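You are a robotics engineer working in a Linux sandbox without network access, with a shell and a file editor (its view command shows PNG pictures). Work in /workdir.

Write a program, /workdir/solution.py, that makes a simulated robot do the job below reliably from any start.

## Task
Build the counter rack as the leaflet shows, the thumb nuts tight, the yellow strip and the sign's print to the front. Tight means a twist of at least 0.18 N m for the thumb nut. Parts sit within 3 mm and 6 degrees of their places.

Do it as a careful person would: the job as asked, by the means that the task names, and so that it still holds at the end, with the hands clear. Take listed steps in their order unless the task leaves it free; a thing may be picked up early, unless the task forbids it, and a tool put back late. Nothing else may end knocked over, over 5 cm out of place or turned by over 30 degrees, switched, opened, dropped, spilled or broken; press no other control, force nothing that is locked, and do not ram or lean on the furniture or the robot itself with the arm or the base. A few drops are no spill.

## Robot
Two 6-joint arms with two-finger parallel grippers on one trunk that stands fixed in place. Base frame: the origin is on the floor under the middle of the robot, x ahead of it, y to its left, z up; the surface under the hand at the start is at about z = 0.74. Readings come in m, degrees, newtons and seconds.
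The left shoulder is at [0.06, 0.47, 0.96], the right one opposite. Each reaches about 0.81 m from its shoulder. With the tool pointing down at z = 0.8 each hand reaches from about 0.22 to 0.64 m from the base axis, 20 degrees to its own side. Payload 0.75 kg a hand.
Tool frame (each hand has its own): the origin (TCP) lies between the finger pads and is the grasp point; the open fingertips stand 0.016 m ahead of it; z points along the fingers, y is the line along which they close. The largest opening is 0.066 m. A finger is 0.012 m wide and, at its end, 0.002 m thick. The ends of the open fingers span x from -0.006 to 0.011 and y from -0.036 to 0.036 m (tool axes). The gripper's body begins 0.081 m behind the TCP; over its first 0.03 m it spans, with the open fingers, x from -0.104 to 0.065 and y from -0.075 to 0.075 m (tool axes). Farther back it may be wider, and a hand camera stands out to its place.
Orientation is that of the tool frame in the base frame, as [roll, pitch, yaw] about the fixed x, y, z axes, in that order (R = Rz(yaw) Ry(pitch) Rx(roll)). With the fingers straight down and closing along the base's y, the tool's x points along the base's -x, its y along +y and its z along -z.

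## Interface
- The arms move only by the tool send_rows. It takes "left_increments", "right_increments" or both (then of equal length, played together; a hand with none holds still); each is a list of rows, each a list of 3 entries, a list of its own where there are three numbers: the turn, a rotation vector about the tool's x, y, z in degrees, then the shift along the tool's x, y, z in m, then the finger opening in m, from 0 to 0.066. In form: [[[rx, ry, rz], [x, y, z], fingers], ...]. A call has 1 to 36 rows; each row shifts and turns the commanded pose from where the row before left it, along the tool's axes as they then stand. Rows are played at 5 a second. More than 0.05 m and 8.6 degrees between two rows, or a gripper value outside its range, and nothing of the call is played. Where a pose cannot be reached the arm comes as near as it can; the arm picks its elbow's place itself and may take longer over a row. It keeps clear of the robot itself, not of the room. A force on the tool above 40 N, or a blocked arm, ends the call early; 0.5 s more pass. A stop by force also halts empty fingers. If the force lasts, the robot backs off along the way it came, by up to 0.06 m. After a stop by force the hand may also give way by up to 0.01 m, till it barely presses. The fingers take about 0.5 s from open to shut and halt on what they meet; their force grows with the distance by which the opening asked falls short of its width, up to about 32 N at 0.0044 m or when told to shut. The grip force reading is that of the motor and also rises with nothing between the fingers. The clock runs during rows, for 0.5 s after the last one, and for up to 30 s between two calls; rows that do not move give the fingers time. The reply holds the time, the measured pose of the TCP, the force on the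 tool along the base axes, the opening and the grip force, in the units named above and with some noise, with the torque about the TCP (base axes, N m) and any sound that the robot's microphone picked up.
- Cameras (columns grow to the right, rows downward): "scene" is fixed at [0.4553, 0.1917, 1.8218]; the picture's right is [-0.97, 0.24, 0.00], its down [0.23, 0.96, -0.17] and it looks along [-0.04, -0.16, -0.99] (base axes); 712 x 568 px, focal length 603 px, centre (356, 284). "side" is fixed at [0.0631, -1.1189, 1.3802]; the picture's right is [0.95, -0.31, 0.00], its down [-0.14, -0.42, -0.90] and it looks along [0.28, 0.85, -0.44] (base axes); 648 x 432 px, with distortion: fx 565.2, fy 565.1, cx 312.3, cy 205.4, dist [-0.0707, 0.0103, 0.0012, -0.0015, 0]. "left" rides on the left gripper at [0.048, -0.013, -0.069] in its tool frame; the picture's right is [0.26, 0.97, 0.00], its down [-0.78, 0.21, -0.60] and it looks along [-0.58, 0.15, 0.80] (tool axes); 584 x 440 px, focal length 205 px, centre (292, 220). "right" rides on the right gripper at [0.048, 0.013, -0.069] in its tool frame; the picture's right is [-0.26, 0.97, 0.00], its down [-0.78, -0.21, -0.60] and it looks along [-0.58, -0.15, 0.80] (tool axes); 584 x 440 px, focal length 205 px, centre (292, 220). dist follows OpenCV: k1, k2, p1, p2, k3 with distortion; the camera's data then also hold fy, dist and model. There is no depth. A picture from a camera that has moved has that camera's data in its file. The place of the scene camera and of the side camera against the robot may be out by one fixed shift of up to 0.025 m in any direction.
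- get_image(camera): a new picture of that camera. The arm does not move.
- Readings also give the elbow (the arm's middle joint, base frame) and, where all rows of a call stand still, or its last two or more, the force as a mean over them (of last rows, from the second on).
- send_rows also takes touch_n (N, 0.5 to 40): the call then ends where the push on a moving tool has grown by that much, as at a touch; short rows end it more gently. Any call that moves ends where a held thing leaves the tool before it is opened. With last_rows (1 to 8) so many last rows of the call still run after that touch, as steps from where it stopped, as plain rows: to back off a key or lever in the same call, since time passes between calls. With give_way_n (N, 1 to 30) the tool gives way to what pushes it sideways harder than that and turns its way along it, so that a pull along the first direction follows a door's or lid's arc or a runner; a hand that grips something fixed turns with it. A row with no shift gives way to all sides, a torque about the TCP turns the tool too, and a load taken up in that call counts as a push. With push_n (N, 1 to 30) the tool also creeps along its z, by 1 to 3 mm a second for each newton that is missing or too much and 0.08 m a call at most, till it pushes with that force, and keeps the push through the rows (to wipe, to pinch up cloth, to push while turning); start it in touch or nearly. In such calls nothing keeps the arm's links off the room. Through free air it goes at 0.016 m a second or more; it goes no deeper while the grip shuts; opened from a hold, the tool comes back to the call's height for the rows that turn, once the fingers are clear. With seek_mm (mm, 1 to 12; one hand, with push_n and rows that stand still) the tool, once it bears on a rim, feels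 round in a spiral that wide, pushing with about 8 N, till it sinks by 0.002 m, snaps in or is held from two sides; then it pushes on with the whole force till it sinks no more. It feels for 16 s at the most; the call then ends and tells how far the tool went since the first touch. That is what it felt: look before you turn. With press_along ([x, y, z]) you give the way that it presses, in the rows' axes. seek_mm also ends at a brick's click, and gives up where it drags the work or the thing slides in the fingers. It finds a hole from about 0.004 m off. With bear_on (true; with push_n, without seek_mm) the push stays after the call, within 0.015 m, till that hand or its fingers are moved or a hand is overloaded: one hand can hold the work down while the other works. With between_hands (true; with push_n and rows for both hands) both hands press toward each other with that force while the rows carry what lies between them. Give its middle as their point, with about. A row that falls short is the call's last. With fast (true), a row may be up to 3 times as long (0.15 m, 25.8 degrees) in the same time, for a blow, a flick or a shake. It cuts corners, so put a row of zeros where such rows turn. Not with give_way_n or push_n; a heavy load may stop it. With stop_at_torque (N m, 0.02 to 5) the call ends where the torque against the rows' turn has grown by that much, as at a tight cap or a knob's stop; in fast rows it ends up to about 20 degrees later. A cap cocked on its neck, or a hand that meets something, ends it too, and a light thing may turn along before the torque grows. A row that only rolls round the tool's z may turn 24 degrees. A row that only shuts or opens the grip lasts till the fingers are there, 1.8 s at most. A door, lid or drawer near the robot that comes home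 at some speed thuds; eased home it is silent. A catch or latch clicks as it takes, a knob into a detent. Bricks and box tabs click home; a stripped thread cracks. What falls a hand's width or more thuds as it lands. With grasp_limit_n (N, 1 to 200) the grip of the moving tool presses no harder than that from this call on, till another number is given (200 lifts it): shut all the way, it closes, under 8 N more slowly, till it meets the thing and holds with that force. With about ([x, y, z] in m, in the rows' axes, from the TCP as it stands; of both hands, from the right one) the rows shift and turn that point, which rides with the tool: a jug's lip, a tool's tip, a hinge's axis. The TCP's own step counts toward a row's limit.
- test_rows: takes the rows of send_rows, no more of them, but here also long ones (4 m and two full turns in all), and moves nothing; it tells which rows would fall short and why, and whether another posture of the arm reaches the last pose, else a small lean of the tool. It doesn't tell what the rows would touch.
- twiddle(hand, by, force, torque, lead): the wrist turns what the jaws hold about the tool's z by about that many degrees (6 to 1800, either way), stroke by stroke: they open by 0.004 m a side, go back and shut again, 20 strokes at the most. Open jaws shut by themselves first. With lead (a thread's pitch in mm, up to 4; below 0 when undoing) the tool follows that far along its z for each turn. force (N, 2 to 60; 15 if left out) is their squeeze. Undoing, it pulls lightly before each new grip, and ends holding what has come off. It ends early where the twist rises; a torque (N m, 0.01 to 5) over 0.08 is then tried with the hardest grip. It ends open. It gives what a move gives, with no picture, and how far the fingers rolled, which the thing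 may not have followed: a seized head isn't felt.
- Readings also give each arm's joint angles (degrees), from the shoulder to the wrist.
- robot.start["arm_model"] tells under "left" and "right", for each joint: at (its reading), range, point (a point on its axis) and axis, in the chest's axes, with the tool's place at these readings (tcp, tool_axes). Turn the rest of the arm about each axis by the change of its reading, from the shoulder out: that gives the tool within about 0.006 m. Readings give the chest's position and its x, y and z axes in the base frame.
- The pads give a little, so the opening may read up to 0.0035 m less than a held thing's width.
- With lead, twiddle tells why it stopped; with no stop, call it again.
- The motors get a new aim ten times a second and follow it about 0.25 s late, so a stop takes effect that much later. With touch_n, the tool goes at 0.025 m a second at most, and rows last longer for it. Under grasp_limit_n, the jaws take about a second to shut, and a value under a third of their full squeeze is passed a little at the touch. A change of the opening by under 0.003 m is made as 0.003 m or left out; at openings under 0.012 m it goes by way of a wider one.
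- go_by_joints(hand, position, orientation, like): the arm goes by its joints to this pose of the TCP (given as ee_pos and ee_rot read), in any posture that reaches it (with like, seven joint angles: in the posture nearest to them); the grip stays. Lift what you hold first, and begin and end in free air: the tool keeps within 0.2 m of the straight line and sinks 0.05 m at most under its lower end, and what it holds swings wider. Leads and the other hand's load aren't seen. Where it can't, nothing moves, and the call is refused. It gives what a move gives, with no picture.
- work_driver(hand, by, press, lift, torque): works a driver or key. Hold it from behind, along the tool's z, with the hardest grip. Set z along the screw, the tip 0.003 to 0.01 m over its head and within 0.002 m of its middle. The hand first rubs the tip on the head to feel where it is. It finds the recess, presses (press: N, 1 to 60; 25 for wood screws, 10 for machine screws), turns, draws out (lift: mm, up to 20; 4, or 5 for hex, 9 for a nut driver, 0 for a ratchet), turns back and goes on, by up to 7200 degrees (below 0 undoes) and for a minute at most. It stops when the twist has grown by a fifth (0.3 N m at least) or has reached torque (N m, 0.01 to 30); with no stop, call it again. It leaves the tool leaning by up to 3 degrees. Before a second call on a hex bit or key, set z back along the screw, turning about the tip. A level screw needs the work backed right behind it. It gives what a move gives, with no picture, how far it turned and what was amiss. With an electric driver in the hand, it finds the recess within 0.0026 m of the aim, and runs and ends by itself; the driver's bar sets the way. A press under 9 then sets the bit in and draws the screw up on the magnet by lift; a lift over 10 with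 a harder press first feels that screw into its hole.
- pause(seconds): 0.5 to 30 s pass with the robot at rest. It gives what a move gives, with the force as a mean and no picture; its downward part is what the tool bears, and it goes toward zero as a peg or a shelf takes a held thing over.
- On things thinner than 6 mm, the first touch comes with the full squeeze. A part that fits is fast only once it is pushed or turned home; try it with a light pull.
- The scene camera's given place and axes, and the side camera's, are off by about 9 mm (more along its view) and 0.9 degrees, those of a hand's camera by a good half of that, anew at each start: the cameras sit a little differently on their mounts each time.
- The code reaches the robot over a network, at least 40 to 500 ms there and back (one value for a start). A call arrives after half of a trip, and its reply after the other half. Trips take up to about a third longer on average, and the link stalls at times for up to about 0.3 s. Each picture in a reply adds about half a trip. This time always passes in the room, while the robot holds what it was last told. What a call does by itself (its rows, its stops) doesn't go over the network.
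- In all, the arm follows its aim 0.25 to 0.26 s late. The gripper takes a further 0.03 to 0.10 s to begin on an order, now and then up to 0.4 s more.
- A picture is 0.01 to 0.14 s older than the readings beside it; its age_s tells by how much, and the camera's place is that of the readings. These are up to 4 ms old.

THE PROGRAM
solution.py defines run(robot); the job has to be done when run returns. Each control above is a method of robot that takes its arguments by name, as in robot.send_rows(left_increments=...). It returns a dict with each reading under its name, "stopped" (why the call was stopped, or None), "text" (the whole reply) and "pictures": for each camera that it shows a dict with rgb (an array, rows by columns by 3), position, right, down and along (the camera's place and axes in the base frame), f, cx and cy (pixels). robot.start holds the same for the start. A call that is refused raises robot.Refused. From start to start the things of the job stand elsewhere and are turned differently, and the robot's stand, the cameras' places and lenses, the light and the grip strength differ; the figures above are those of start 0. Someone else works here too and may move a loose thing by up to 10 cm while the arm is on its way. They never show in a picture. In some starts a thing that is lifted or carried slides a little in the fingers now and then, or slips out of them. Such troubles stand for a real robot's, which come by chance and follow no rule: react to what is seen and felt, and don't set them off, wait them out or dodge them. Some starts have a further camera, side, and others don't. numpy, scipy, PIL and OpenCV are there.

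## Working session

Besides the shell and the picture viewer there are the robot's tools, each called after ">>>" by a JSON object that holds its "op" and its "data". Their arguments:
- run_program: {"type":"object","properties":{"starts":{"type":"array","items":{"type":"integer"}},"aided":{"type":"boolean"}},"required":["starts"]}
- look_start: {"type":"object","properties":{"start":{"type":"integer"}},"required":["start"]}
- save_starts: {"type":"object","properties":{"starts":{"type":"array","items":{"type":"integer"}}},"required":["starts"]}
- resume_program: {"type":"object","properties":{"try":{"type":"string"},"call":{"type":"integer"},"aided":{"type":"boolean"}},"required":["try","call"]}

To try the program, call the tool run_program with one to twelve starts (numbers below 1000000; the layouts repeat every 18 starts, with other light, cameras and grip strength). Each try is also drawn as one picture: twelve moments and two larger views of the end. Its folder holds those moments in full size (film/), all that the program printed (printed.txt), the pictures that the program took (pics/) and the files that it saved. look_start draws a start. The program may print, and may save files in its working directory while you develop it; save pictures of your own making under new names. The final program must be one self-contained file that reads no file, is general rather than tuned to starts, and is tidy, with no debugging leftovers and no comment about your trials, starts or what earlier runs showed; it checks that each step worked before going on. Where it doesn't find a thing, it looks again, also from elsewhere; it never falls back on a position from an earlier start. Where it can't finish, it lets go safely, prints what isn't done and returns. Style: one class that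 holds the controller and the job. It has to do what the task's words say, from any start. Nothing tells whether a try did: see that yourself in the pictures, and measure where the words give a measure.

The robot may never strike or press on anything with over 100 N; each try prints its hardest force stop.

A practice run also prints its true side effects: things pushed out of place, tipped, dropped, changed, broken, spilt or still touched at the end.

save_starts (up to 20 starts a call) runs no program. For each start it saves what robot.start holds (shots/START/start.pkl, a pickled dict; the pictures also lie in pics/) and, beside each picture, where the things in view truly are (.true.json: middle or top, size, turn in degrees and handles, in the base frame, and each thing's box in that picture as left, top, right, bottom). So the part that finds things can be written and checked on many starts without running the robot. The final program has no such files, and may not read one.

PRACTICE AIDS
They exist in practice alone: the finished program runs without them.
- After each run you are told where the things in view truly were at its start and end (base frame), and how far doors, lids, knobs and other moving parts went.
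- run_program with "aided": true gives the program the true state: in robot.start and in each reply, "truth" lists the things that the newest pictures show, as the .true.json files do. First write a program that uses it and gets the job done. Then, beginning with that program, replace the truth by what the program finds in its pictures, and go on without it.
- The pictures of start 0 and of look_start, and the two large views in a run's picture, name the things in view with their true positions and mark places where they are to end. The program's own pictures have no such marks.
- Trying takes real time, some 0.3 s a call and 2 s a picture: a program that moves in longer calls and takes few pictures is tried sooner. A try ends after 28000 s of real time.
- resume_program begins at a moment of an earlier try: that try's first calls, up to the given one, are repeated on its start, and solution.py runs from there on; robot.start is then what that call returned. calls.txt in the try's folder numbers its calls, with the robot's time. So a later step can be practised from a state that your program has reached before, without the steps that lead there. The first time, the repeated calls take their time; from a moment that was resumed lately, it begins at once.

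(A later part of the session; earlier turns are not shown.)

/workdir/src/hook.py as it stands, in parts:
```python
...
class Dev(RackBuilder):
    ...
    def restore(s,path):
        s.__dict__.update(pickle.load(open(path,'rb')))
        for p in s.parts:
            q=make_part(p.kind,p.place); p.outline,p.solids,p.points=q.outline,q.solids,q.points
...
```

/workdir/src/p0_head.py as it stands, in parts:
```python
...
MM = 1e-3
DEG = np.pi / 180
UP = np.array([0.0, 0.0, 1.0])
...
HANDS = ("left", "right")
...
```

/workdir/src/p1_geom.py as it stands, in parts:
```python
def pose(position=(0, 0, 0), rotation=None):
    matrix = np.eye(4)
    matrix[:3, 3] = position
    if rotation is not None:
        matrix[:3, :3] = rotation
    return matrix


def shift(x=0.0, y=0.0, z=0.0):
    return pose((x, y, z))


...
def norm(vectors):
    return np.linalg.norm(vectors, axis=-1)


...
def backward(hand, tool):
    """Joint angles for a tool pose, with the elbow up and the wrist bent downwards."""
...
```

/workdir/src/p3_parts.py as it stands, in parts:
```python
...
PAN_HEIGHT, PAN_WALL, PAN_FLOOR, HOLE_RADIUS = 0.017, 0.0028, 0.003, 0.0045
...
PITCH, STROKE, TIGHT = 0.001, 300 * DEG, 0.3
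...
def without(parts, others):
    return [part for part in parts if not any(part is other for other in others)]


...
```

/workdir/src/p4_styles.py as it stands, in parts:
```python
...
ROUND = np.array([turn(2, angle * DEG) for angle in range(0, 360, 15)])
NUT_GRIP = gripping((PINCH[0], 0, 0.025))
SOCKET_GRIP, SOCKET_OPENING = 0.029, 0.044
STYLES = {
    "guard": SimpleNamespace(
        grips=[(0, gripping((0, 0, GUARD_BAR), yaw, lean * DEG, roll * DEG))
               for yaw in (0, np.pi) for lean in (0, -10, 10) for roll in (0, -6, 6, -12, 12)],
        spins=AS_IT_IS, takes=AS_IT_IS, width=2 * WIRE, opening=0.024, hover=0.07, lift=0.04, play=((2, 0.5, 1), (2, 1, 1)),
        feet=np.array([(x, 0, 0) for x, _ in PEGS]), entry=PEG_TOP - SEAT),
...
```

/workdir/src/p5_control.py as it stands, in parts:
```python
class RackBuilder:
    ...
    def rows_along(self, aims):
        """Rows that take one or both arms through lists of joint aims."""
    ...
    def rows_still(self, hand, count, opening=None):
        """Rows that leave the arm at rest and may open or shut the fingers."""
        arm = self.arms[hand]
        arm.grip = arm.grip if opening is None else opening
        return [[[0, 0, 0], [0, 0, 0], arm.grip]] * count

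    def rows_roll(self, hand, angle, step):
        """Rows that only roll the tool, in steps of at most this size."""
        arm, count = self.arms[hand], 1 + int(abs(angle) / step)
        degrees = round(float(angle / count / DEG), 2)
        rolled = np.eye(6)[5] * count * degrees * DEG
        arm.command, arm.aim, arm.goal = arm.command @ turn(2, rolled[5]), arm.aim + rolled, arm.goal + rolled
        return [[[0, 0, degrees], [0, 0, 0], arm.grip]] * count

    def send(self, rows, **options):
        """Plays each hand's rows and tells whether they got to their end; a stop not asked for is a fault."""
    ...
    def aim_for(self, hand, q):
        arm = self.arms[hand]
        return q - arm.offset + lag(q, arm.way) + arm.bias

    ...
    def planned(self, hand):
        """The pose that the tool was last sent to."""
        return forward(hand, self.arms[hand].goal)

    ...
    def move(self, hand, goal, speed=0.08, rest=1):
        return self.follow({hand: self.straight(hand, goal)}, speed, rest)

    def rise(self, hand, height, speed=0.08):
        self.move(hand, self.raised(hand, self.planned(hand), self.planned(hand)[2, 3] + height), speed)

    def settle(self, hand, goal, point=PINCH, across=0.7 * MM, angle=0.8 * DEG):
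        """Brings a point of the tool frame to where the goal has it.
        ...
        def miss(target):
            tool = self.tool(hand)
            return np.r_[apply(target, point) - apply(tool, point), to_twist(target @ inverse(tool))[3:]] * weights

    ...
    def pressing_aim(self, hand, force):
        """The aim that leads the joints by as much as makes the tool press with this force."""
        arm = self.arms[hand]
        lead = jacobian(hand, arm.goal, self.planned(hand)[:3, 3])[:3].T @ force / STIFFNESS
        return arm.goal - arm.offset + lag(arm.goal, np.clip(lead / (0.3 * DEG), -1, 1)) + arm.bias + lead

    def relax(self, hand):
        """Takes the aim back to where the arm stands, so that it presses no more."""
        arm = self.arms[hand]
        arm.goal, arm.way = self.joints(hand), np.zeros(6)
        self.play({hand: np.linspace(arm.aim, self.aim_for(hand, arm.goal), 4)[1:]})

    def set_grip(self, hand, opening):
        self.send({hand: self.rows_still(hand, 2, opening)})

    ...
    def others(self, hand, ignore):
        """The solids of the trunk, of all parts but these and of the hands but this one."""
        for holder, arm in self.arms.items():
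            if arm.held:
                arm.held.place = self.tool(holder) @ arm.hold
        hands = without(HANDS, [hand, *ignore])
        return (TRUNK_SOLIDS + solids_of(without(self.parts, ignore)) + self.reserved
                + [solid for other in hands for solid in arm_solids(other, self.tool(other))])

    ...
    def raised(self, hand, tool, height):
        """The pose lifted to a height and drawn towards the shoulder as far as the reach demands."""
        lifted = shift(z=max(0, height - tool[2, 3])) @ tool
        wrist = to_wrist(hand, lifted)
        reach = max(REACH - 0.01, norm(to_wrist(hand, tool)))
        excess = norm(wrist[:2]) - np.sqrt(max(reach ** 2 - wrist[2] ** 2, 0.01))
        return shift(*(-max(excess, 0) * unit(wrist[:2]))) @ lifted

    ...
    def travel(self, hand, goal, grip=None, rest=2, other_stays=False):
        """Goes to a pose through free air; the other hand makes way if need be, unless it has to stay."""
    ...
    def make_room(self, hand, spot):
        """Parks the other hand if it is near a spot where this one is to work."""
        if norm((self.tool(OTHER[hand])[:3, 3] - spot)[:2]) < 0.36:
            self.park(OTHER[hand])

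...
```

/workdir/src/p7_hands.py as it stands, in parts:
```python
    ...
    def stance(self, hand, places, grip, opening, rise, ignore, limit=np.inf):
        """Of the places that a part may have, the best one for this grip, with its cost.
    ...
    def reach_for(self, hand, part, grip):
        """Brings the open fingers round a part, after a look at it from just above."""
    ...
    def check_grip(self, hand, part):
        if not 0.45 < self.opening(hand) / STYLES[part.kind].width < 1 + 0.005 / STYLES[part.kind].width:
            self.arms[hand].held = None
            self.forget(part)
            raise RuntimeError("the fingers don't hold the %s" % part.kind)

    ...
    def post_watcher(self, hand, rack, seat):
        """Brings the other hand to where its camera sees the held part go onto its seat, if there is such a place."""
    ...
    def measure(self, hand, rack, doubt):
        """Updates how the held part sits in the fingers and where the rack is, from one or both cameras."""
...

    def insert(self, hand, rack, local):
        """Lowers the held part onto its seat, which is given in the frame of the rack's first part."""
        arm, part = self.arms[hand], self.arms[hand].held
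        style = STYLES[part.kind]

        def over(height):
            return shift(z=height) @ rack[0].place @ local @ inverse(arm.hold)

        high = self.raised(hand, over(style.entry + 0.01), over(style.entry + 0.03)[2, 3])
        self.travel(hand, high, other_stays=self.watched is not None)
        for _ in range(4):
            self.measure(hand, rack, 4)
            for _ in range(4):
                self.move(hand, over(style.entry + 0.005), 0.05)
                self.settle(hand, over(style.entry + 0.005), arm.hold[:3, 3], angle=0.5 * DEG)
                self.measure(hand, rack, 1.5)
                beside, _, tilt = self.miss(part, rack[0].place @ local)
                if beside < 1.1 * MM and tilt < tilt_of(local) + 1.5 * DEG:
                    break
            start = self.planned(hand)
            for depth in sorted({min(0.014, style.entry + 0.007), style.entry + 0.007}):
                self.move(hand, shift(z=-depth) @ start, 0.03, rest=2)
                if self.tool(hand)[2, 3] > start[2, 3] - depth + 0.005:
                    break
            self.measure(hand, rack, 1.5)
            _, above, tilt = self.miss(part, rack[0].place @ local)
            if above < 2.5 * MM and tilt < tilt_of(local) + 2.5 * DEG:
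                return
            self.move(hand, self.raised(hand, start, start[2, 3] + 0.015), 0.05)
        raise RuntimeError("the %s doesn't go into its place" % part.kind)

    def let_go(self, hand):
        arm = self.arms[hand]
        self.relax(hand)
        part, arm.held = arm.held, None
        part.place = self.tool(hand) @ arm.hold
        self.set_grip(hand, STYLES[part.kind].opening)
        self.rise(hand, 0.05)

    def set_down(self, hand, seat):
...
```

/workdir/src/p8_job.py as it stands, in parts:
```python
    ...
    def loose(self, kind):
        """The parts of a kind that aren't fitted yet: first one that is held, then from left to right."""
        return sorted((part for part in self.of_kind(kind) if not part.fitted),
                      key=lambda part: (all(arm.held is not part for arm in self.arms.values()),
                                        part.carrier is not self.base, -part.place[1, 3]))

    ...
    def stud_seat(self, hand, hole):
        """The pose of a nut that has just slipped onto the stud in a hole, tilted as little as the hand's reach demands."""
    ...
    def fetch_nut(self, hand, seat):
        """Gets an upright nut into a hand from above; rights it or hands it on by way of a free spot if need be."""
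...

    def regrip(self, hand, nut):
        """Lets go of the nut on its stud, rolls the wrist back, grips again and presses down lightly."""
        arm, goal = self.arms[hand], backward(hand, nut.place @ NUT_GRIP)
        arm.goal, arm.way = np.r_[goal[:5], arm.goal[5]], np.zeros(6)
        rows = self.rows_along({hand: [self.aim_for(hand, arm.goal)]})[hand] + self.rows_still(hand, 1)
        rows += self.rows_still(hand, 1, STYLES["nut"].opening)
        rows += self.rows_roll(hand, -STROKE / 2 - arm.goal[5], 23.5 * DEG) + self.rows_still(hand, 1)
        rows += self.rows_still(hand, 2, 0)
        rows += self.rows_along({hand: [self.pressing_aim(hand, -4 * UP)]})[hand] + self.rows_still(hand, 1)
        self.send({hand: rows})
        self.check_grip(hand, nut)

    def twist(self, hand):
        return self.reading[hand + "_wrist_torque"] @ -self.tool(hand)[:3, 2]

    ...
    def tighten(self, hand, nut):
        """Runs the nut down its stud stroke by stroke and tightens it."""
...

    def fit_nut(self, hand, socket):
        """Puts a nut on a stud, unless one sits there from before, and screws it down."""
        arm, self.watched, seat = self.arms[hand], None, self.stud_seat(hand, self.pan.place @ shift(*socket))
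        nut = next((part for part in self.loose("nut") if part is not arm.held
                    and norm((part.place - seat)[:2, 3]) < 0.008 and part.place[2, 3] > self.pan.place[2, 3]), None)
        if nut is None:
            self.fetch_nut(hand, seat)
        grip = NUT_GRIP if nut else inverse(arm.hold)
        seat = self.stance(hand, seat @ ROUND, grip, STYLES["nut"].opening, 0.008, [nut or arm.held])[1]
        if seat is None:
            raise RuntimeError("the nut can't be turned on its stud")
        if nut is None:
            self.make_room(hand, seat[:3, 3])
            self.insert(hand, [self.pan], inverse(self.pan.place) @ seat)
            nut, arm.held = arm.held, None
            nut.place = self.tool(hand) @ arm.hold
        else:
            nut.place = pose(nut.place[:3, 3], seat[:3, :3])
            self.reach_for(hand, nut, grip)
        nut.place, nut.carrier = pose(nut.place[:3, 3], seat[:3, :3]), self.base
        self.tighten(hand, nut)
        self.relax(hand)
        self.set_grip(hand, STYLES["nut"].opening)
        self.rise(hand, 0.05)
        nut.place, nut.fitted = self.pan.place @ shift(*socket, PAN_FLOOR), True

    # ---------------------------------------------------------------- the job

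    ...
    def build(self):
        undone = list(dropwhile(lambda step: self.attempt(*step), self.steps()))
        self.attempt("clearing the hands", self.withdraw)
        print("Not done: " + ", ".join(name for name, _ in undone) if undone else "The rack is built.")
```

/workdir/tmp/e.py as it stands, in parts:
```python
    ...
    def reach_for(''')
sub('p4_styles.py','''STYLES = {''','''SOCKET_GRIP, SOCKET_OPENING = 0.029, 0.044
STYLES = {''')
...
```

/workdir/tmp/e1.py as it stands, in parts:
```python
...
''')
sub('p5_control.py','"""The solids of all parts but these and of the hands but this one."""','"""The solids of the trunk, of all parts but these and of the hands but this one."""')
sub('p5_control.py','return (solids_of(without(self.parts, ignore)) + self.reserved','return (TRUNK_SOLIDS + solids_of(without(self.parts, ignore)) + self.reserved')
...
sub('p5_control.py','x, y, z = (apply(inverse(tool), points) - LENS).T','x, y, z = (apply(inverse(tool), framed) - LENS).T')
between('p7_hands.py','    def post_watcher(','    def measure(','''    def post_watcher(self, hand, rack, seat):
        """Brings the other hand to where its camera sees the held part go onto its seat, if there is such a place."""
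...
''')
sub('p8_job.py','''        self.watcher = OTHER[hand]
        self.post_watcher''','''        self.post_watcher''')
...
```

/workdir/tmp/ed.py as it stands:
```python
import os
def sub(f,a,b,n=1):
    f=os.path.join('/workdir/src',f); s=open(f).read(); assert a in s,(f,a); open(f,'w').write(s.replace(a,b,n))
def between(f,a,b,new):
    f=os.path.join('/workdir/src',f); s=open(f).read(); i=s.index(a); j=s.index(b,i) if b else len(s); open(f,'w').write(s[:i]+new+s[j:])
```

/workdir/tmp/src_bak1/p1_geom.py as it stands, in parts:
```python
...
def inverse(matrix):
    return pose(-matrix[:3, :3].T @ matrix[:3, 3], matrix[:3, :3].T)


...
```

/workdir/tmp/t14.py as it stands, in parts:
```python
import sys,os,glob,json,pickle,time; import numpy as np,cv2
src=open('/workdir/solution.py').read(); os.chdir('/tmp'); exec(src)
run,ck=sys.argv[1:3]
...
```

```bash
cd /workdir/tmp; sed 's#/workdir/solution.py#/workdir/runs/025_start14/solution.py#' t14.py > t14b.py; python3 t14b.py 025_start14 nut2 | tail -22
```

```text
[-2.3 -0.6 -3.1 -0.4  8.1  0.2]
[0.388 0.644 0.74 ]
[ 28.1185  17.8565 122.21    -0.3157  31.8137  -1.7802] [ 41.2977  -7.2795 100.2055   0.1987  87.3014  41.0518]
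-0.004999999999999956
[0.3    0.6816 1.0501] 0.046
[0.3164 0.685  1.0229] 0.046
[0.3382 0.6862 0.9817] 0.046
[0.3562 0.683  0.9405] 0.046
[0.3701 0.6761 0.9   ] 0.046
[0.3797 0.666  0.8607] 0.046
[0.385  0.6533 0.8232] 0.046
[0.3861 0.6436 0.7996] 0.03
goal [0.3861 0.6436 0.7996]
-0.004999999999999956 22
[0.3    0.6816 1.0501] 0.046
[0.3164 0.685  1.0229] 0.046
[0.3382 0.6862 0.9817] 0.046
[0.3562 0.683  0.9405] 0.046
[0.3701 0.6761 0.9   ] 0.046
[0.3797 0.666  0.8607] 0.046
[0.385  0.6533 0.8232] 0.046
[0.3861 0.6436 0.7996] 0.03
```

```bash
cd /workdir/tmp; cat > e4.py <<'E'
from ed import *
sub('p5_control.py','hands = without(HANDS, [hand, *ignore])','hands = [other for other in HANDS if other != hand and other not in ignore]')
sub('p4_styles.py','SOCKET_GRIP, SOCKET_OPENING','SEARCH = [(0, 0)] + [(1.8 * MM * np.cos(k * DEG), 1.8 * MM * np.sin(k * DEG)) for k in (0, 180, 60, 240, 120, 300)]\nSOCKET_GRIP, SOCKET_OPENING')
between('p7_hands.py','    def insert(','    def let_go(','''    def insert(self, hand, rack, local):
        """Lowers the held part onto its seat, which is given in the frame of the rack's first part.

        If the part stays up on a rim, it is lifted and tried a little to one side.
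        """
        arm, part = self.arms[hand], self.arms[hand].held
        style = STYLES[part.kind]

        def over(seat, height):
            return shift(z=style.entry + height) @ rack[0].place @ seat @ inverse(arm.hold)

        high = self.raised(hand, over(local, 0.01), over(local, 0.03)[2, 3])
        self.travel(hand, high, other_stays=self.watched is not None)
        for aside in SEARCH:
            seat = shift(*aside) @ local
            self.measure(hand, rack, 1.5 if any(aside) else 4)
            for _ in range(4):
                self.move(hand, over(seat, 0.005), 0.05)
                self.settle(hand, over(seat, 0.005), arm.hold[:3, 3], angle=0.5 * DEG)
                self.measure(hand, rack, 1)
                beside, _, tilt = self.miss(part, rack[0].place @ seat)
                if beside < 1.1 * MM and tilt < 1.5 * DEG:
                    break
            start = self.planned(hand)
            for depth in sorted({min(0.014, style.entry + 0.007), style.entry + 0.007}):
                self.move(hand, shift(z=-depth) @ start, 0.03, rest=2)
                if self.tool(hand)[2, 3] > start[2, 3] - depth + 0.005:
                    break
            self.measure(hand, rack, 1)
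            _, above, tilt = self.miss(part, rack[0].place @ seat)
            if above < min(2.5 * MM, style.entry / 2) and tilt < style.slant * DEG:
                return
            self.move(hand, self.raised(hand, start, start[2, 3] + 0.008), 0.05)
        raise RuntimeError("the %s doesn't go into its place" % part.kind)

''')
sub('p7_hands.py','tilt < style.slant * DEG','tilt < (5 if part.kind == "nut" else 2.5) * DEG')
between('p8_job.py','    def regrip(','    def twist(','''    def regrip(self, hand, nut):
        """Lets go of the nut on its stud, rolls the wrist back, grips again and presses down lightly."""
        arm, tool = self.arms[hand], nut.place @ NUT_GRIP
        goal = backward(hand, shift(z=np.clip(self.tool(hand)[2, 3] - tool[2, 3] - MM, 0, 0.004)) @ tool)
        arm.goal, arm.way = np.r_[goal[:5], arm.goal[5]], np.zeros(6)
        rows = self.rows_along({hand: [self.aim_for(hand, arm.goal)]})[hand] + self.rows_still(hand, 1)
        rows += self.rows_still(hand, 1, STYLES["nut"].opening)
        rows += self.rows_roll(hand, -STROKE / 2 - arm.goal[5], 23.5 * DEG) + self.rows_still(hand, 1)
        rows += self.rows_still(hand, 2, 0)
        rows += self.rows_along({hand: [self.pressing_aim(hand, -4 * UP)]})[hand] + self.rows_still(hand, 1)
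        self.send({hand: rows})
        self.check_grip(hand, nut)

''')
between('p8_job.py','    def fit_nut(','    # ---------------------------------------------------------------- the job','''    def start_nut(self, hand, seat):
        """Slips a nut onto a stud and leaves the open fingers round it."""
        arm = self.arms[hand]
        self.fetch_nut(hand, seat)
        nut = arm.held
        seat = self.stance(hand, seat @ ROUND, inverse(arm.hold), STYLES["nut"].opening, 0.008, [nut])[1]
        if seat is None:
            raise RuntimeError("the nut can't be brought to its stud as it is held")
        self.post_watcher(hand, [self.pan], seat)
        self.insert(hand, [self.pan], inverse(self.pan.place) @ seat)
        self.make_room(hand, seat[:3, 3])
        self.let_go(hand, 0)
        nut.place, nut.carrier = pose(nut.place[:3, 3], seat[:3, :3]), self.base
        self.move(hand, nut.place @ NUT_GRIP, 0.03)
        return nut

    def fit_nut(self, hand, socket):
        """Puts a nut on a stud, unless one sits there from before, and screws it down."""
        seat = self.stud_seat(hand, self.pan.place @ shift(*socket))
        nut = next((part for part in self.loose("nut") if part is not self.arms[hand].held
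                    and norm((part.place - seat)[:2, 3]) < 0.008 and part.place[2, 3] > self.pan.place[2, 3]), None)
        if nut is None:
            nut = self.start_nut(hand, seat)
        else:
            seat = self.stance(hand, seat @ ROUND, NUT_GRIP, STYLES["nut"].opening, 0.008, [nut])[1]
            if seat is None:
                raise RuntimeError("the nut can't be turned on its stud")
            nut.place = pose(nut.place[:3, 3], seat[:3, :3])
            self.reach_for(hand, nut, NUT_GRIP)
            nut.carrier = self.base
        self.tighten(hand, nut)
        self.relax(hand)
        self.set_grip(hand, STYLES["nut"].opening)
        self.rise(hand, 0.05)
        nut.place, nut.fitted = self.pan.place @ shift(*socket, PAN_FLOOR), True

''')
sub('p7_hands.py','    def let_go(self, hand):','    def let_go(self, hand, rise=0.05):')
sub('p7_hands.py','''        self.set_grip(hand, STYLES[part.kind].opening)
        self.rise(hand, 0.05)''','''        self.set_grip(hand, STYLES[part.kind].opening)
        if rise:
            self.rise(hand, rise)''')
E
python3 e4.py; cd ../src; ./mk.sh xa.py; (cd ../tmp/fk; python3 dry.py 14 | tail -5; grep -E "FAULT|PINS|WATCHER" 14/log.txt | cut -c1-200); cat > xb.py <<'E'
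def experiment(s):
    s.restore('/workdir/runs/025_start14/ck_thetoppan.pkl')
    s.only=['nut 1','nut 2','nut 3','nut 4','the sign','clearing the hands']; s.build()
E
./mk.sh xb.py; grep -n "" ../runs/025_start14/calls.txt | sed -n '272,280p'
```

```text
built
== layout 14
The rack is built.
calls 486 t 1042 cpu 20
[41] PINS 14 14 [((-0.095, 0.048), 0, 0.6), ((0.095, -0.048), 24, 0.13)]
[72] WATCHER True [-0.1973 -0.0108  0.1279] 56
[97] WATCHER False [-0.15  -0.871  0.363] 0
[119] WATCHER True [-0.005   0.1478  0.1299] 56
[142] WATCHER True [-0.1826  0.1335  0.1653] 48
[165] WATCHER True [-0.1391  0.1738  0.1382] 56
[191] WATCHER True [ 0.0153 -0.2863  0.072 ] 72
[235] WATCHER True [ 0.0088 -0.2653  0.1298] 56
[309] WATCHER True [-0.0689 -0.2358  0.1538] 48
[362] WATCHER True [-0.0106  0.2246  0.07  ] 64
[415] WATCHER True [-0.0976  0.2214  0.1538] 48
[470] WATCHER True [-0.1887 -0.0792  0.0996] 64
built
272:272 568.1 s get_image
273:273 569.1 s get_image
274:274 571.3 s send_rows
275:275 572.6 s send_rows
276:276 574.7 s send_rows
277:277 574.9 s get_image
278:278 582.8 s send_rows
279:279 586.6 s send_rows
280:280 586.8 s get_image
```

>>> {"op": "resume_program", "data": {"try": "025_start14", "call": 276, "aided": true}}

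```text
start 14: the program ran to its end; ended at 1215 s after 259 calls; force stops 0; side effects: none; picture: runs/026_start14/film.png
truly, at the start (base frame, m): rack base middle [0.488, 0.13, 0.759], turned -90.0 degrees; top pan middle [0.421, 0.465, 0.751], turned -87.0 degrees; rack post middle [0.533, -0.071, 0.819], turned -90.0 degrees; rack post middle [0.533, -0.127, 0.819], turned -90.0 degrees; rack post middle [0.533, -0.183, 0.819], turned -90.0 degrees; rack post middle [0.533, -0.239, 0.819], turned -90.0 degrees; wire guard middle [0.554, 0.407, 0.779], turned -93.0 degrees; price sign middle [0.607, 0.404, 0.787], turned -93.0 degrees; thumb nut middle [0.45, -0.048, 0.765], turned 50.0 degrees; thumb nut middle [0.448, -0.127, 0.765], turned 90.0 degrees; thumb nut middle [0.448, -0.183, 0.765], turned 90.0 degrees; thumb nut middle [0.448, -0.239, 0.765], turned 90.0 degrees; sign board middle [0.579, 0.406, 0.757], turned -93.0 degrees
truly, at the end (base frame, m): rack base middle [0.352, 0.098, 0.759], turned -89.0 degrees; top pan middle [0.352, 0.108, 0.898], turned -90.0 degrees; rack post middle [0.399, 0.198, 0.825], turned 118.0 degrees; rack post middle [0.302, 0.196, 0.825], turned 32.0 degrees; rack post middle [0.401, 0.004, 0.825], turned -74.0 degrees; rack post middle [0.308, 0.003, 0.825], turned 3.0 degrees; wire guard middle [0.285, 0.096, 0.785], turned -89.0 degrees; price sign middle [0.607, 0.404, 0.787], turned -93.0 degrees; thumb nut middle [0.318, 0.21, 0.897], turned 129.0 degrees; thumb nut middle [0.399, 0.203, 0.9], turned -31.0 degrees; thumb nut middle [0.448, -0.183, 0.765], turned 90.0 degrees; thumb nut middle [0.448, -0.239, 0.765], turned 90.0 degrees
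nut 1: the fingers don't hold the nut
nut 2: the fingers don't hold the nut
nut 2: there is no grip for a nut
nut 2: the nut isn't where it was
nut 2: there is no grip for a nut
nut 2: the nut isn't where it was
Not done: nut 2, nut 3, nut 4, the sign
real 1029 cpu 98 calls 259
```

```bash
cd /workdir/runs/026_start14; grep -v "fit left\|fit right" log.txt | cut -c1-190 | head -70; grep -n "^\[3[0-9]\]" log.txt | cut -c1-150
```

```text
[0] ===== nut 1 t 0 cpu 0
[0] PICK nut right cost 0.6 lean 5 5 [43. 43. 79. -4. 54. 45.] [66. 49. 40. -3. 87. 36.] to [0.3045 0.0542 0.8829]
[4] settle right True 0 [-1.  -0.2 -1.6] -> [-1.  -0.2 -1.6] [-0.3  0.1 -0.3]
[8]   held [-2.1 -0.4 -2.3 -1.   0.6  0.1] open 0.0264 [([0.45, -0.124, 0.785], 90.0, 0, [0.769, 0.8])]
[20] nut examined True [2, -2, -3] tilt 0 [([0.304, 0.054, 0.899], 120.0, 0, [0.884, 0.915])]
[20] PICK nut left cost 0.1 lean 0 0 [-60.  29.  77.   0.  74. -45.] [-39.  19.  90.  -0.  70.  21.] to [0.3988 0.1918 0.8896]
[23] settle left True 0 [-0.3 -0.  -1.9] -> [-0.3 -0.  -1.9] [-0.1  0.1 -0. ]
[27]   held [-1.5  0.3 -2.1  1.   0.3 -0.1] open 0.0264 [([0.304, 0.054, 0.916], 120.0, 0, [0.9, 0.931])]
[30] WATCHER True [-0.0491 -0.2219  0.0699] 64
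[38] settle left True 4 [-1.   1.3 -1.5] -> [-0.5 -0.3 -0.8] [ 0.1  0.1 -0. ]
[40] miss nut [ 1.6  2.1  7.5 -0.6 -1.5 -0. ] TRUE (array([-96.2,  46.7, 176. ]), 'tilt', 1, 'yaw', 163, [0.9, 0.932])
[42] settle left True 1 [-0.2 -1.  -0.3] -> [ 0.4  0.6 -0.5] [ 0.2  0.  -0.1]
[44] miss nut [ 0.6 -0.8  8.5 -0.6  0.3  0. ] TRUE (array([-96.2,  48.7, 177. ]), 'tilt', 2, 'yaw', 163, [0.901, 0.933])
[47] miss nut [-1.2 -1.8  0.1 -0.7  0.2  0.3] TRUE (array([-96.1,  50.7, 169. ]), 'tilt', 2, 'yaw', 163, [0.893, 0.926])
[52]   regrip z [0.0002 0.     0.0336] F [-10.6, 8.9, -2.5] T -0.05 (array([-59.3,  38. , 158. ]), 'tilt', 94, 'yaw', -48, [0.878, 0.918])
[53] FAULT the fingers don't hold the nut ['fit_nut', 'tighten', 'regrip', 'regrip', 'check_grip']
[59] SURVEY edge 0.28 leaflet [0.7   0.124] [('base', [0, -3, 0, 0]), ('pan', [0, -3, -1, 0]), ('post board', [0.488, -0.158, 0.752]), ('sign board', [0.58, 0.402, 0.757]), ('nut', [-5, -3, 
[63] nut examined True [0, -2, -1] tilt 94 [([0.389, 0.158, 0.898], -137.0, 94, [0.878, 0.918])]
[63] PICK nut left cost 2.4 lean 16 20 [-44.  13. 105.  -0.  46.   0.] [-56.  18.  98.  -2.  44.   5.] to [0.3254 0.0676 0.8966]
[67] settle left True 1 [ 0.3  1.  -0.3] -> [-0.3 -0.6 -0.9] [ 0.   0.1 -0.2]
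[71]   held [-2.  -0.6  1.1  1.   1.   0.2] open 0.0196 [([0.388, 0.158, 0.912], -136.0, 93, [0.892, 0.932])]
[82] nut examined True [3, -3, -4] tilt 82 [([0.33, 0.058, 0.897], -145.0, 79, [0.876, 0.918])]
[82] PICK nut left cost 1.2 lean 8 0 [-57.  28.  80.  -0.  63.   3.] [-57.  34.  70.   0.  76.   3.] to [0.3254 0.0676 0.8966]
[85] settle left True 0 [-0.6  0.5 -0.5] -> [-0.6  0.5 -0.5] [0.  0.1 0.1]
[89]   held [-0.1  0.1 -3.   0.  -0.4 -0.2] open 0.0248 [([0.33, 0.057, 0.912], -145.0, 79, [0.891, 0.933])]
[100] nut examined True [3, -3, -3] tilt 81 [([0.331, 0.058, 0.897], -146.0, 79, [0.876, 0.918])]
[100] PICK nut right cost 3.5 lean 41 40 [49. 41. 68. 43. 63. 92.] [63. 27. 89. -5. 24.  7.] to [0.3331 0.0544 0.883 ]
[106] settle right True 2 [ 0.1 -0.8 -2.4] -> [ 0.8 -0.3  0.6] [ 0.4 -0.2 -0.1]
[110]   held [ 0.2 -0.1 -0.4  0.2  1.9 -0. ] open 0.0264 [([0.332, 0.058, 0.916], -145.0, 79, [0.894, 0.937])]
[122] nut examined True [2, -2, -3] tilt 0 [([0.332, 0.057, 0.899], -2.0, 0, [0.884, 0.915])]
[122] PICK nut left cost 0.1 lean 0 0 [-57.  31.  73.  -0.  76.   3.] [-40.  20.  90.  -0.  70.  20.] to [0.399  0.1905 0.889 ]
[125] settle left True 0 [-0.9 -0.2 -0.9] -> [-0.9 -0.2 -0.9] [-0.2  0.   0.2]
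[129]   held [-1.6  0.1 -1.6  0.3  0.7  0.2] open 0.0262 [([0.33, 0.056, 0.915], -1.0, 0, [0.9, 0.931])]
[132] WATCHER True [-0.0504 -0.2216  0.0702] 64
[137] settle left True 1 [-1.   0.2 -0.5] -> [ 0.5  0.  -0.2] [-0.3  0.   0. ]
[139] miss nut [-0.8 -0.4  9.2  0.  -0.7 -0.1] TRUE (array([-95.2,  46.7, 176. ]), 'tilt', 1, 'yaw', 88, [0.9, 0.932])
[142] miss nut [-0.1 -1.  -2.1 -0.4 -2.2  0. ] TRUE (array([-95.2,  46.7, 165. ]), 'tilt', 0, 'yaw', 88, [0.89, 0.921])
[147]   regrip z [ 0.0004 -0.0005  0.0332] F [-10.6, 8.7, -2.3] T -0.02 (array([-95.2,  47.7, 165. ]), 'tilt', 0, 'yaw', 88, [0.89, 0.921])
[150]   regrip z [0.0001 0.0012 0.0331] F [-0.5, 0.7, 14.7] T 0.06 (array([-96.2,  46.7, 165. ]), 'tilt', 0, 'yaw', 148, [0.889, 0.92])
[153]   regrip z [-0.0001  0.0011  0.0334] F [3.4, -3.6, 19.4] T 0.08 (array([-95.2,  46.7, 164. ]), 'tilt', 0, 'yaw', -152, [0.888, 0.919])
[156]   regrip z [-0.0002  0.0014  0.034 ] F [-1.2, 0.7, 15.5] T 0.02 (array([-96.2,  46.7, 163. ]), 'tilt', 0, 'yaw', -92, [0.887, 0.919])
[159]   regrip z [0.0001 0.0012 0.0341] F [0.2, -1.5, 17.8] T 0.04 (array([-95.2,  47.7, 162. ]), 'tilt', 0, 'yaw', -31, [0.886, 0.918])
[162]   regrip z [0.0001 0.0008 0.0346] F [-0.5, 0.6, 16.5] T 0.08 (array([-95.2,  47.7, 161. ]), 'tilt', 0, 'yaw', 31, [0.886, 0.917])
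[165]   regrip z [0.0003 0.0018 0.0347] F [4.2, -3.9, 19.2] T 0.13 (array([-95.2,  46.7, 160. ]), 'tilt', 0, 'yaw', 91, [0.885, 0.916])
[168]   regrip z [0.0001 0.001  0.0345] F [4.3, -4.0, 20.1] T 0.06 (array([-95.2,  46.7, 160. ]), 'tilt', 0, 'yaw', 151, [0.884, 0.915])
[170] STOP send_rows stopped in row 8 (left hand): the torque grew by the amount asked; the commanded pose is now the measured one
[171]   regrip z [-0.0004  0.0005  0.0344] F [-1.6, 1.7, -0.2] T -0.22 (array([-95.2,  46.7, 159. ]), 'tilt', 0, 'yaw', 66, [0.884, 0.915])
[173]   twist 0.25 -148.7
[174]   twist 0.31 -145.7
[177] CHECKPOINT nut1
[177] ===== nut 2 t 999.9 cpu 45
[177] PICK nut right cost 0.5 lean 5 5 [ 45.  28. 112.  -0.  35.   0.] [66. 50. 39. -4. 88. 51.] to [0.303  0.0538 0.8805]
[181] settle right True 1 [-3.6  0.8 -0.4] -> [-0.2  0.   0.6] [ 0.5  0.2 -0.5]
[185]   held [-1.6 -0.4 -0.1 -0.1  2.1 -0.2] open 0.0264 [([0.348, -0.182, 0.774], -70.0, 0, [0.758, 0.79])]
[199] nut examined True [2, -3, -4] tilt 0 [([0.302, 0.053, 0.9], -100.0, 0, [0.884, 0.915])]
[199] PICK nut left cost 0.2 lean 0 0 [-60.  29.  77.  -0.  74. -45.] [-49.   8. 107.  -0.  65.  71.] to [0.3026 0.1888 0.8883]
[203] settle left True 1 [-1.2 -0.  -0.9] -> [-0.1  0.7 -1.5] [ 0.2  0.1 -0.2]
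[207]   held [-1.   0.2 -0.6  0.6  0.7 -0.1] open 0.0262 [([0.301, 0.052, 0.914], -100.0, 0, [0.899, 0.93])]
[210] WATCHER True [-0.0013 -0.2216  0.0756] 65
[214] settle left True 0 [ 0.2 -0.3  0.8] -> [ 0.2 -0.3  0.8] [-0.1 -0.3 -0.2]
[216] miss nut [-0.3 -0.2  9.6 -0.3 -0.5 -0.1] TRUE (array([-95.8, -47.3, 177. ]), 'tilt', 2, 'yaw', -102, [0.9, 0.933])
[219] miss nut [-0.6 -2.   1.8 -0.9 -0.1 -0.1] TRUE (array([-95.8, -46.3, 169. ]), 'tilt', 3, 'yaw', -102, [0.893, 0.925])
[224]   regrip z [0.0006 0.0002 0.0335] F [-6.9, 9.1, -2.0] T 0.02 (array([-101.6,  -32.2,  157. ]), 'tilt', 79, 'yaw', -140, [0.876, 0.918])
[225] FAULT the fingers don't hold the nut ['fit_nut', 'tighten', 'regrip', 'regrip', 'check_grip']
[231] SURVEY edge 0.28 leaflet [0.7   0.124] [('base', [0, 7, 0, 0]), ('pan', [0, -3, -7, 1]), ('post board', [0.488, -0.158, 0.752]), ('sign board', [0.579, 0.402, 0.757]), ('nut', [-5, -3,
[235] nut examined True [0, -2, -2] tilt 88 [([0.318, 0.21, 0.897], 129.0, 81, [0.879, 0.915])]
[235] FAULT there is no grip for a nut ['fit_nut', 'start_nut', 'fetch_nut', 'move_nut']
[240] SURVEY edge 0.28 leaflet [0.7   0.124] [('base', [0, 4, 0, 0]), ('pan', [0, -6, -7, 1]), ('post board', [0.488, -0.158, 0.752]), ('sign board', [0.579, 0.402, 0.757]), ('nut', [-5, -3,
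[242] FAULT the nut isn't where it was ['fit_nut', 'reach_for']
[247] SURVEY edge 0.28 leaflet [0.7   0.124] [('base', [0, 6, 0, 0]), ('pan', [0, -4, -7, 1]), ('post board', [0.488, -0.158, 0.752]), ('sign board', [0.579, 0.402, 0.757]), ('nut', [-5, -3,
14:[30]   fit right pan 174 0.68 strain 2.0 [-4.2  4.1 -2.7  1.  -1.3 -2. ] sd [1.1 0.6 0.4]
15:[30] WATCHER True [-0.0491 -0.2219  0.0699] 64
16:[32]   fit left nut 17 0.71 strain 0.5 [-0.1  0.  -0.3 -0.2 -0.5 -0. ] sd [0.6 0.4 0.8]
17:[32]   fit left pan 116 0.67 strain 0.9 [ 0.4 -1.2 -0.1 -0.1 -0.1 -0.7] sd [0.1 0.2 0.4]
18:[33]   fit right pan 175 0.69 strain 0.3 [-0.1 -0.  -0.3  0.   0.  -0. ] sd [0.7 0.4 0.3]
19:[33]   fit right nut 5 0.24 strain 0.6 [-0.3 -0.3  0.2  0.1  0.2 -0. ] sd [0.7 0.7 0.9]
20:[38] settle left True 4 [-1.   1.3 -1.5] -> [-0.5 -0.3 -0.8] [ 0.1  0.1 -0. ]
21:[39]   fit left nut 19 0.76 strain 1.0 [ 0.6 -0.3  0.1 -0.9 -1.5  0. ] sd [0.5 0.4 0.8]
22:[39]   fit left pan 101 0.67 strain 1.5 [-0.   2.2  0.2  0.1  0.3  0. ] sd [0.1 0.3 0.3]
```

```bash
cd /workdir/src; wc -l *.py; cat mk.sh; cat p0_head.py p1_geom.py
```

```text
     2 an1.py
    41 f1.py
    30 fake.py
   129 hook.py
    88 lib.py
    43 p0_head.py
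   122 p1_geom.py
   246 p2_vision.py
   271 p3_parts.py
   152 p3b_survey.py
    64 p4_styles.py
   390 p5_control.py
   174 p6_survey.py
   230 p7_hands.py
   342 p8_job.py
     4 p9_tail.py
    34 x1.py
    29 x2.py
    34 x3.py
    29 x4.py
    31 x5.py
    26 x6.py
    22 x7.py
    20 x8.py
    16 x9.py
     1 xa.py
     3 xb.py
  2573 total
#!/bin/bash
# mk.sh experiment.py : builds a development solution.py
cd /workdir/src; cat p[0-8]*_*.py hook.py $1 > ../solution.py; python3 -m py_compile ../solution.py && echo built
"""Builds the counter rack: guard, posts, top pan, thumb nuts and sign, in the leaflet's order.

Poses are 4x4 matrices, lengths metres and angles radians. A part's own frame has x along its
length, y towards its rear and z up, with the origin in the middle of its underside.
"""
from functools import partial
from itertools import dropwhile, product, takewhile
from types import SimpleNamespace

import cv2
import numpy as np
from numpy.linalg import inv as inverse
from scipy.optimize import least_squares
from scipy.spatial.transform import Rotation

MM = 1e-3
DEG = np.pi / 180
UP = np.array([0.0, 0.0, 1.0])
TABLE = 0.74

# The arms.
HANDS = ("left", "right")
OTHER = {"left": "right", "right": "left"}
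SIDE = {"left": 1, "right": -1}
SHOULDER = {hand: np.array([0.06, 0.47 * SIDE[hand], 0.96]) for hand in HANDS}
UPPER_ARM = np.array([0.05955, 0.0, 0.3])
FOREARM = 0.3
HAND_LENGTH = 0.1997
REACH = 0.592
JOINT_LOW = np.array([-170, -100, 13, -168, 10, -168]) * DEG
JOINT_HIGH = np.array([170, 68, 165, 168, 120, 168]) * DEG
STIFFNESS = np.array([43.0, 106.0, 140.0, 10.0, 37.0, 10.0])
OPEN = 0.066
LENS = np.array([0.048, 0.0, -0.069])
PINCH = np.array([0.003, 0.0, 0.008])

# Colour contrasts, as weights on the logarithms of red, green and blue.
BRIGHT = np.array([1.0, 1.0, 1.0]) / 3
BLUE = np.array([-1.0, 0.0, 1.0])
RED = np.array([1.0, -1.0, 0.0])
YELLOW = np.array([0.0, 1.0, -1.0])
ANY = np.zeros(3)


def pose(position=(0, 0, 0), rotation=None):
    matrix = np.eye(4)
    matrix[:3, 3] = position
    if rotation is not None:
        matrix[:3, :3] = rotation
    return matrix


def shift(x=0.0, y=0.0, z=0.0):
    return pose((x, y, z))


def turn(axis, angle):
    """Rotation about the x (0), y (1) or z (2) axis."""
    matrix = np.eye(4)
    i, j = (axis + 1) % 3, (axis + 2) % 3
    matrix[i, i] = matrix[j, j] = np.cos(angle)
    matrix[j, i], matrix[i, j] = np.sin(angle), -np.sin(angle)
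    return matrix


def from_twist(twist):
    return pose(twist[:3], Rotation.from_rotvec(twist[3:]).as_matrix())


def to_twist(matrix):
    return np.r_[matrix[:3, 3], Rotation.from_matrix(matrix[:3, :3]).as_rotvec()]


def apply(matrix, points):
    return np.asarray(points, float) @ matrix[:3, :3].T + matrix[:3, 3]


def norm(vectors):
    return np.linalg.norm(vectors, axis=-1)


def unit(vectors):
    return vectors / (norm(vectors)[..., None] + 1e-12)


def wrap(angle, period=2 * np.pi):
    return (angle + period / 2) % period - period / 2


def heading(vector):
    return np.arctan2(vector[1], vector[0])


def angle_between(a, b):
    return np.arccos(np.clip(unit(a) @ unit(b), -1, 1))


def level(matrix, height=None):
    """The upright pose with the same place and heading."""
    x, y, z = matrix[:3, 3]
    return shift(x, y, z if height is None else height) @ turn(2, heading(matrix[:3, 0]))


def blend(a, b, share):
    return a @ from_twist(share * to_twist(inverse(a) @ b))


def forearm(hand, q):
    """The frame at the elbow whose x axis runs to the wrist."""
    return pose(SHOULDER[hand]) @ turn(2, q[0]) @ turn(1, q[1]) @ pose(UPPER_ARM) @ turn(1, q[2] - np.pi / 2)


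def forward(hand, q):
    """Tool pose for six joint angles."""
    wrist = turn(0, q[3]) @ turn(1, q[4]) @ turn(0, q[5]) @ turn(1, np.pi / 2)
    return forearm(hand, q) @ shift(FOREARM) @ wrist @ shift(z=HAND_LENGTH)


def to_wrist(hand, tool):
    """Vector from the shoulder to the wrist."""
    return tool[:3, 3] - HAND_LENGTH * tool[:3, 2] - SHOULDER[hand]


def backward(hand, tool):
    """Joint angles for a tool pose, with the elbow up and the wrist bent downwards."""
    wrist, upper = to_wrist(hand, tool), norm(UPPER_ARM)
    crank = np.arctan2(UPPER_ARM[0], UPPER_ARM[2])
    bend = np.arccos(np.clip((wrist @ wrist - upper ** 2 - FOREARM ** 2) / (2 * upper * FOREARM), -1, 1))
    waist, elbow = heading(wrist), bend + crank
    shoulder = (np.arctan2(norm(wrist[:2]), wrist[2]) - crank
                - np.arctan2(FOREARM * np.sin(bend), upper + FOREARM * np.cos(bend)))
    rest = inverse(turn(2, waist) @ turn(1, shoulder + elbow - np.pi / 2)) @ tool @ turn(1, -np.pi / 2)
    return np.array([waist, shoulder, elbow, np.arctan2(rest[1, 0], -rest[2, 0]),
                     np.arccos(np.clip(rest[0, 0], -1, 1)), np.arctan2(rest[0, 1], rest[0, 2])])


def reachable(hand, tool, reach=REACH):
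    q = backward(hand, tool)
    return norm(to_wrist(hand, tool)) <= reach and (q > JOINT_LOW).all() and (q < JOINT_HIGH).all()


def jacobian(hand, q, point):
    """Motion of a point that rides with the tool, and the tool's turning, per joint angle."""
    tool = forward(hand, q)
    columns = []
    for step in np.eye(6) * 1e-6:
        moved = forward(hand, q + step) @ inverse(tool)
        columns.append(np.r_[apply(moved, point) - point, to_twist(moved)[3:]] / 1e-6)
    return np.array(columns).T


def lag(q, way):
    """How far each joint's aim has to lead for the joint to move forwards (1) or backwards (-1)."""
    lean = q[1] / DEG
    ahead = np.array([0.16, -0.007 * lean, 0.25, 0.22, 0.3, 0.18])
    behind = np.array([-0.19, -1.85 - 0.027 * lean, -0.85, -0.12, -0.38, -0.18])
    return ((ahead + behind) / 2 + way * (ahead - behind) / 2) * DEG


def pointing(hand, position, yaw, tilt=0.0):
    """Tool pose with the fingers down, its x at this heading, then tilted away from the shoulder."""
    outward = heading(np.asarray(position) - SHOULDER[hand])
    lean = turn(2, outward) @ turn(1, -tilt) @ turn(2, -outward)
    return pose(position) @ lean @ turn(2, yaw) @ turn(0, np.pi)
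```

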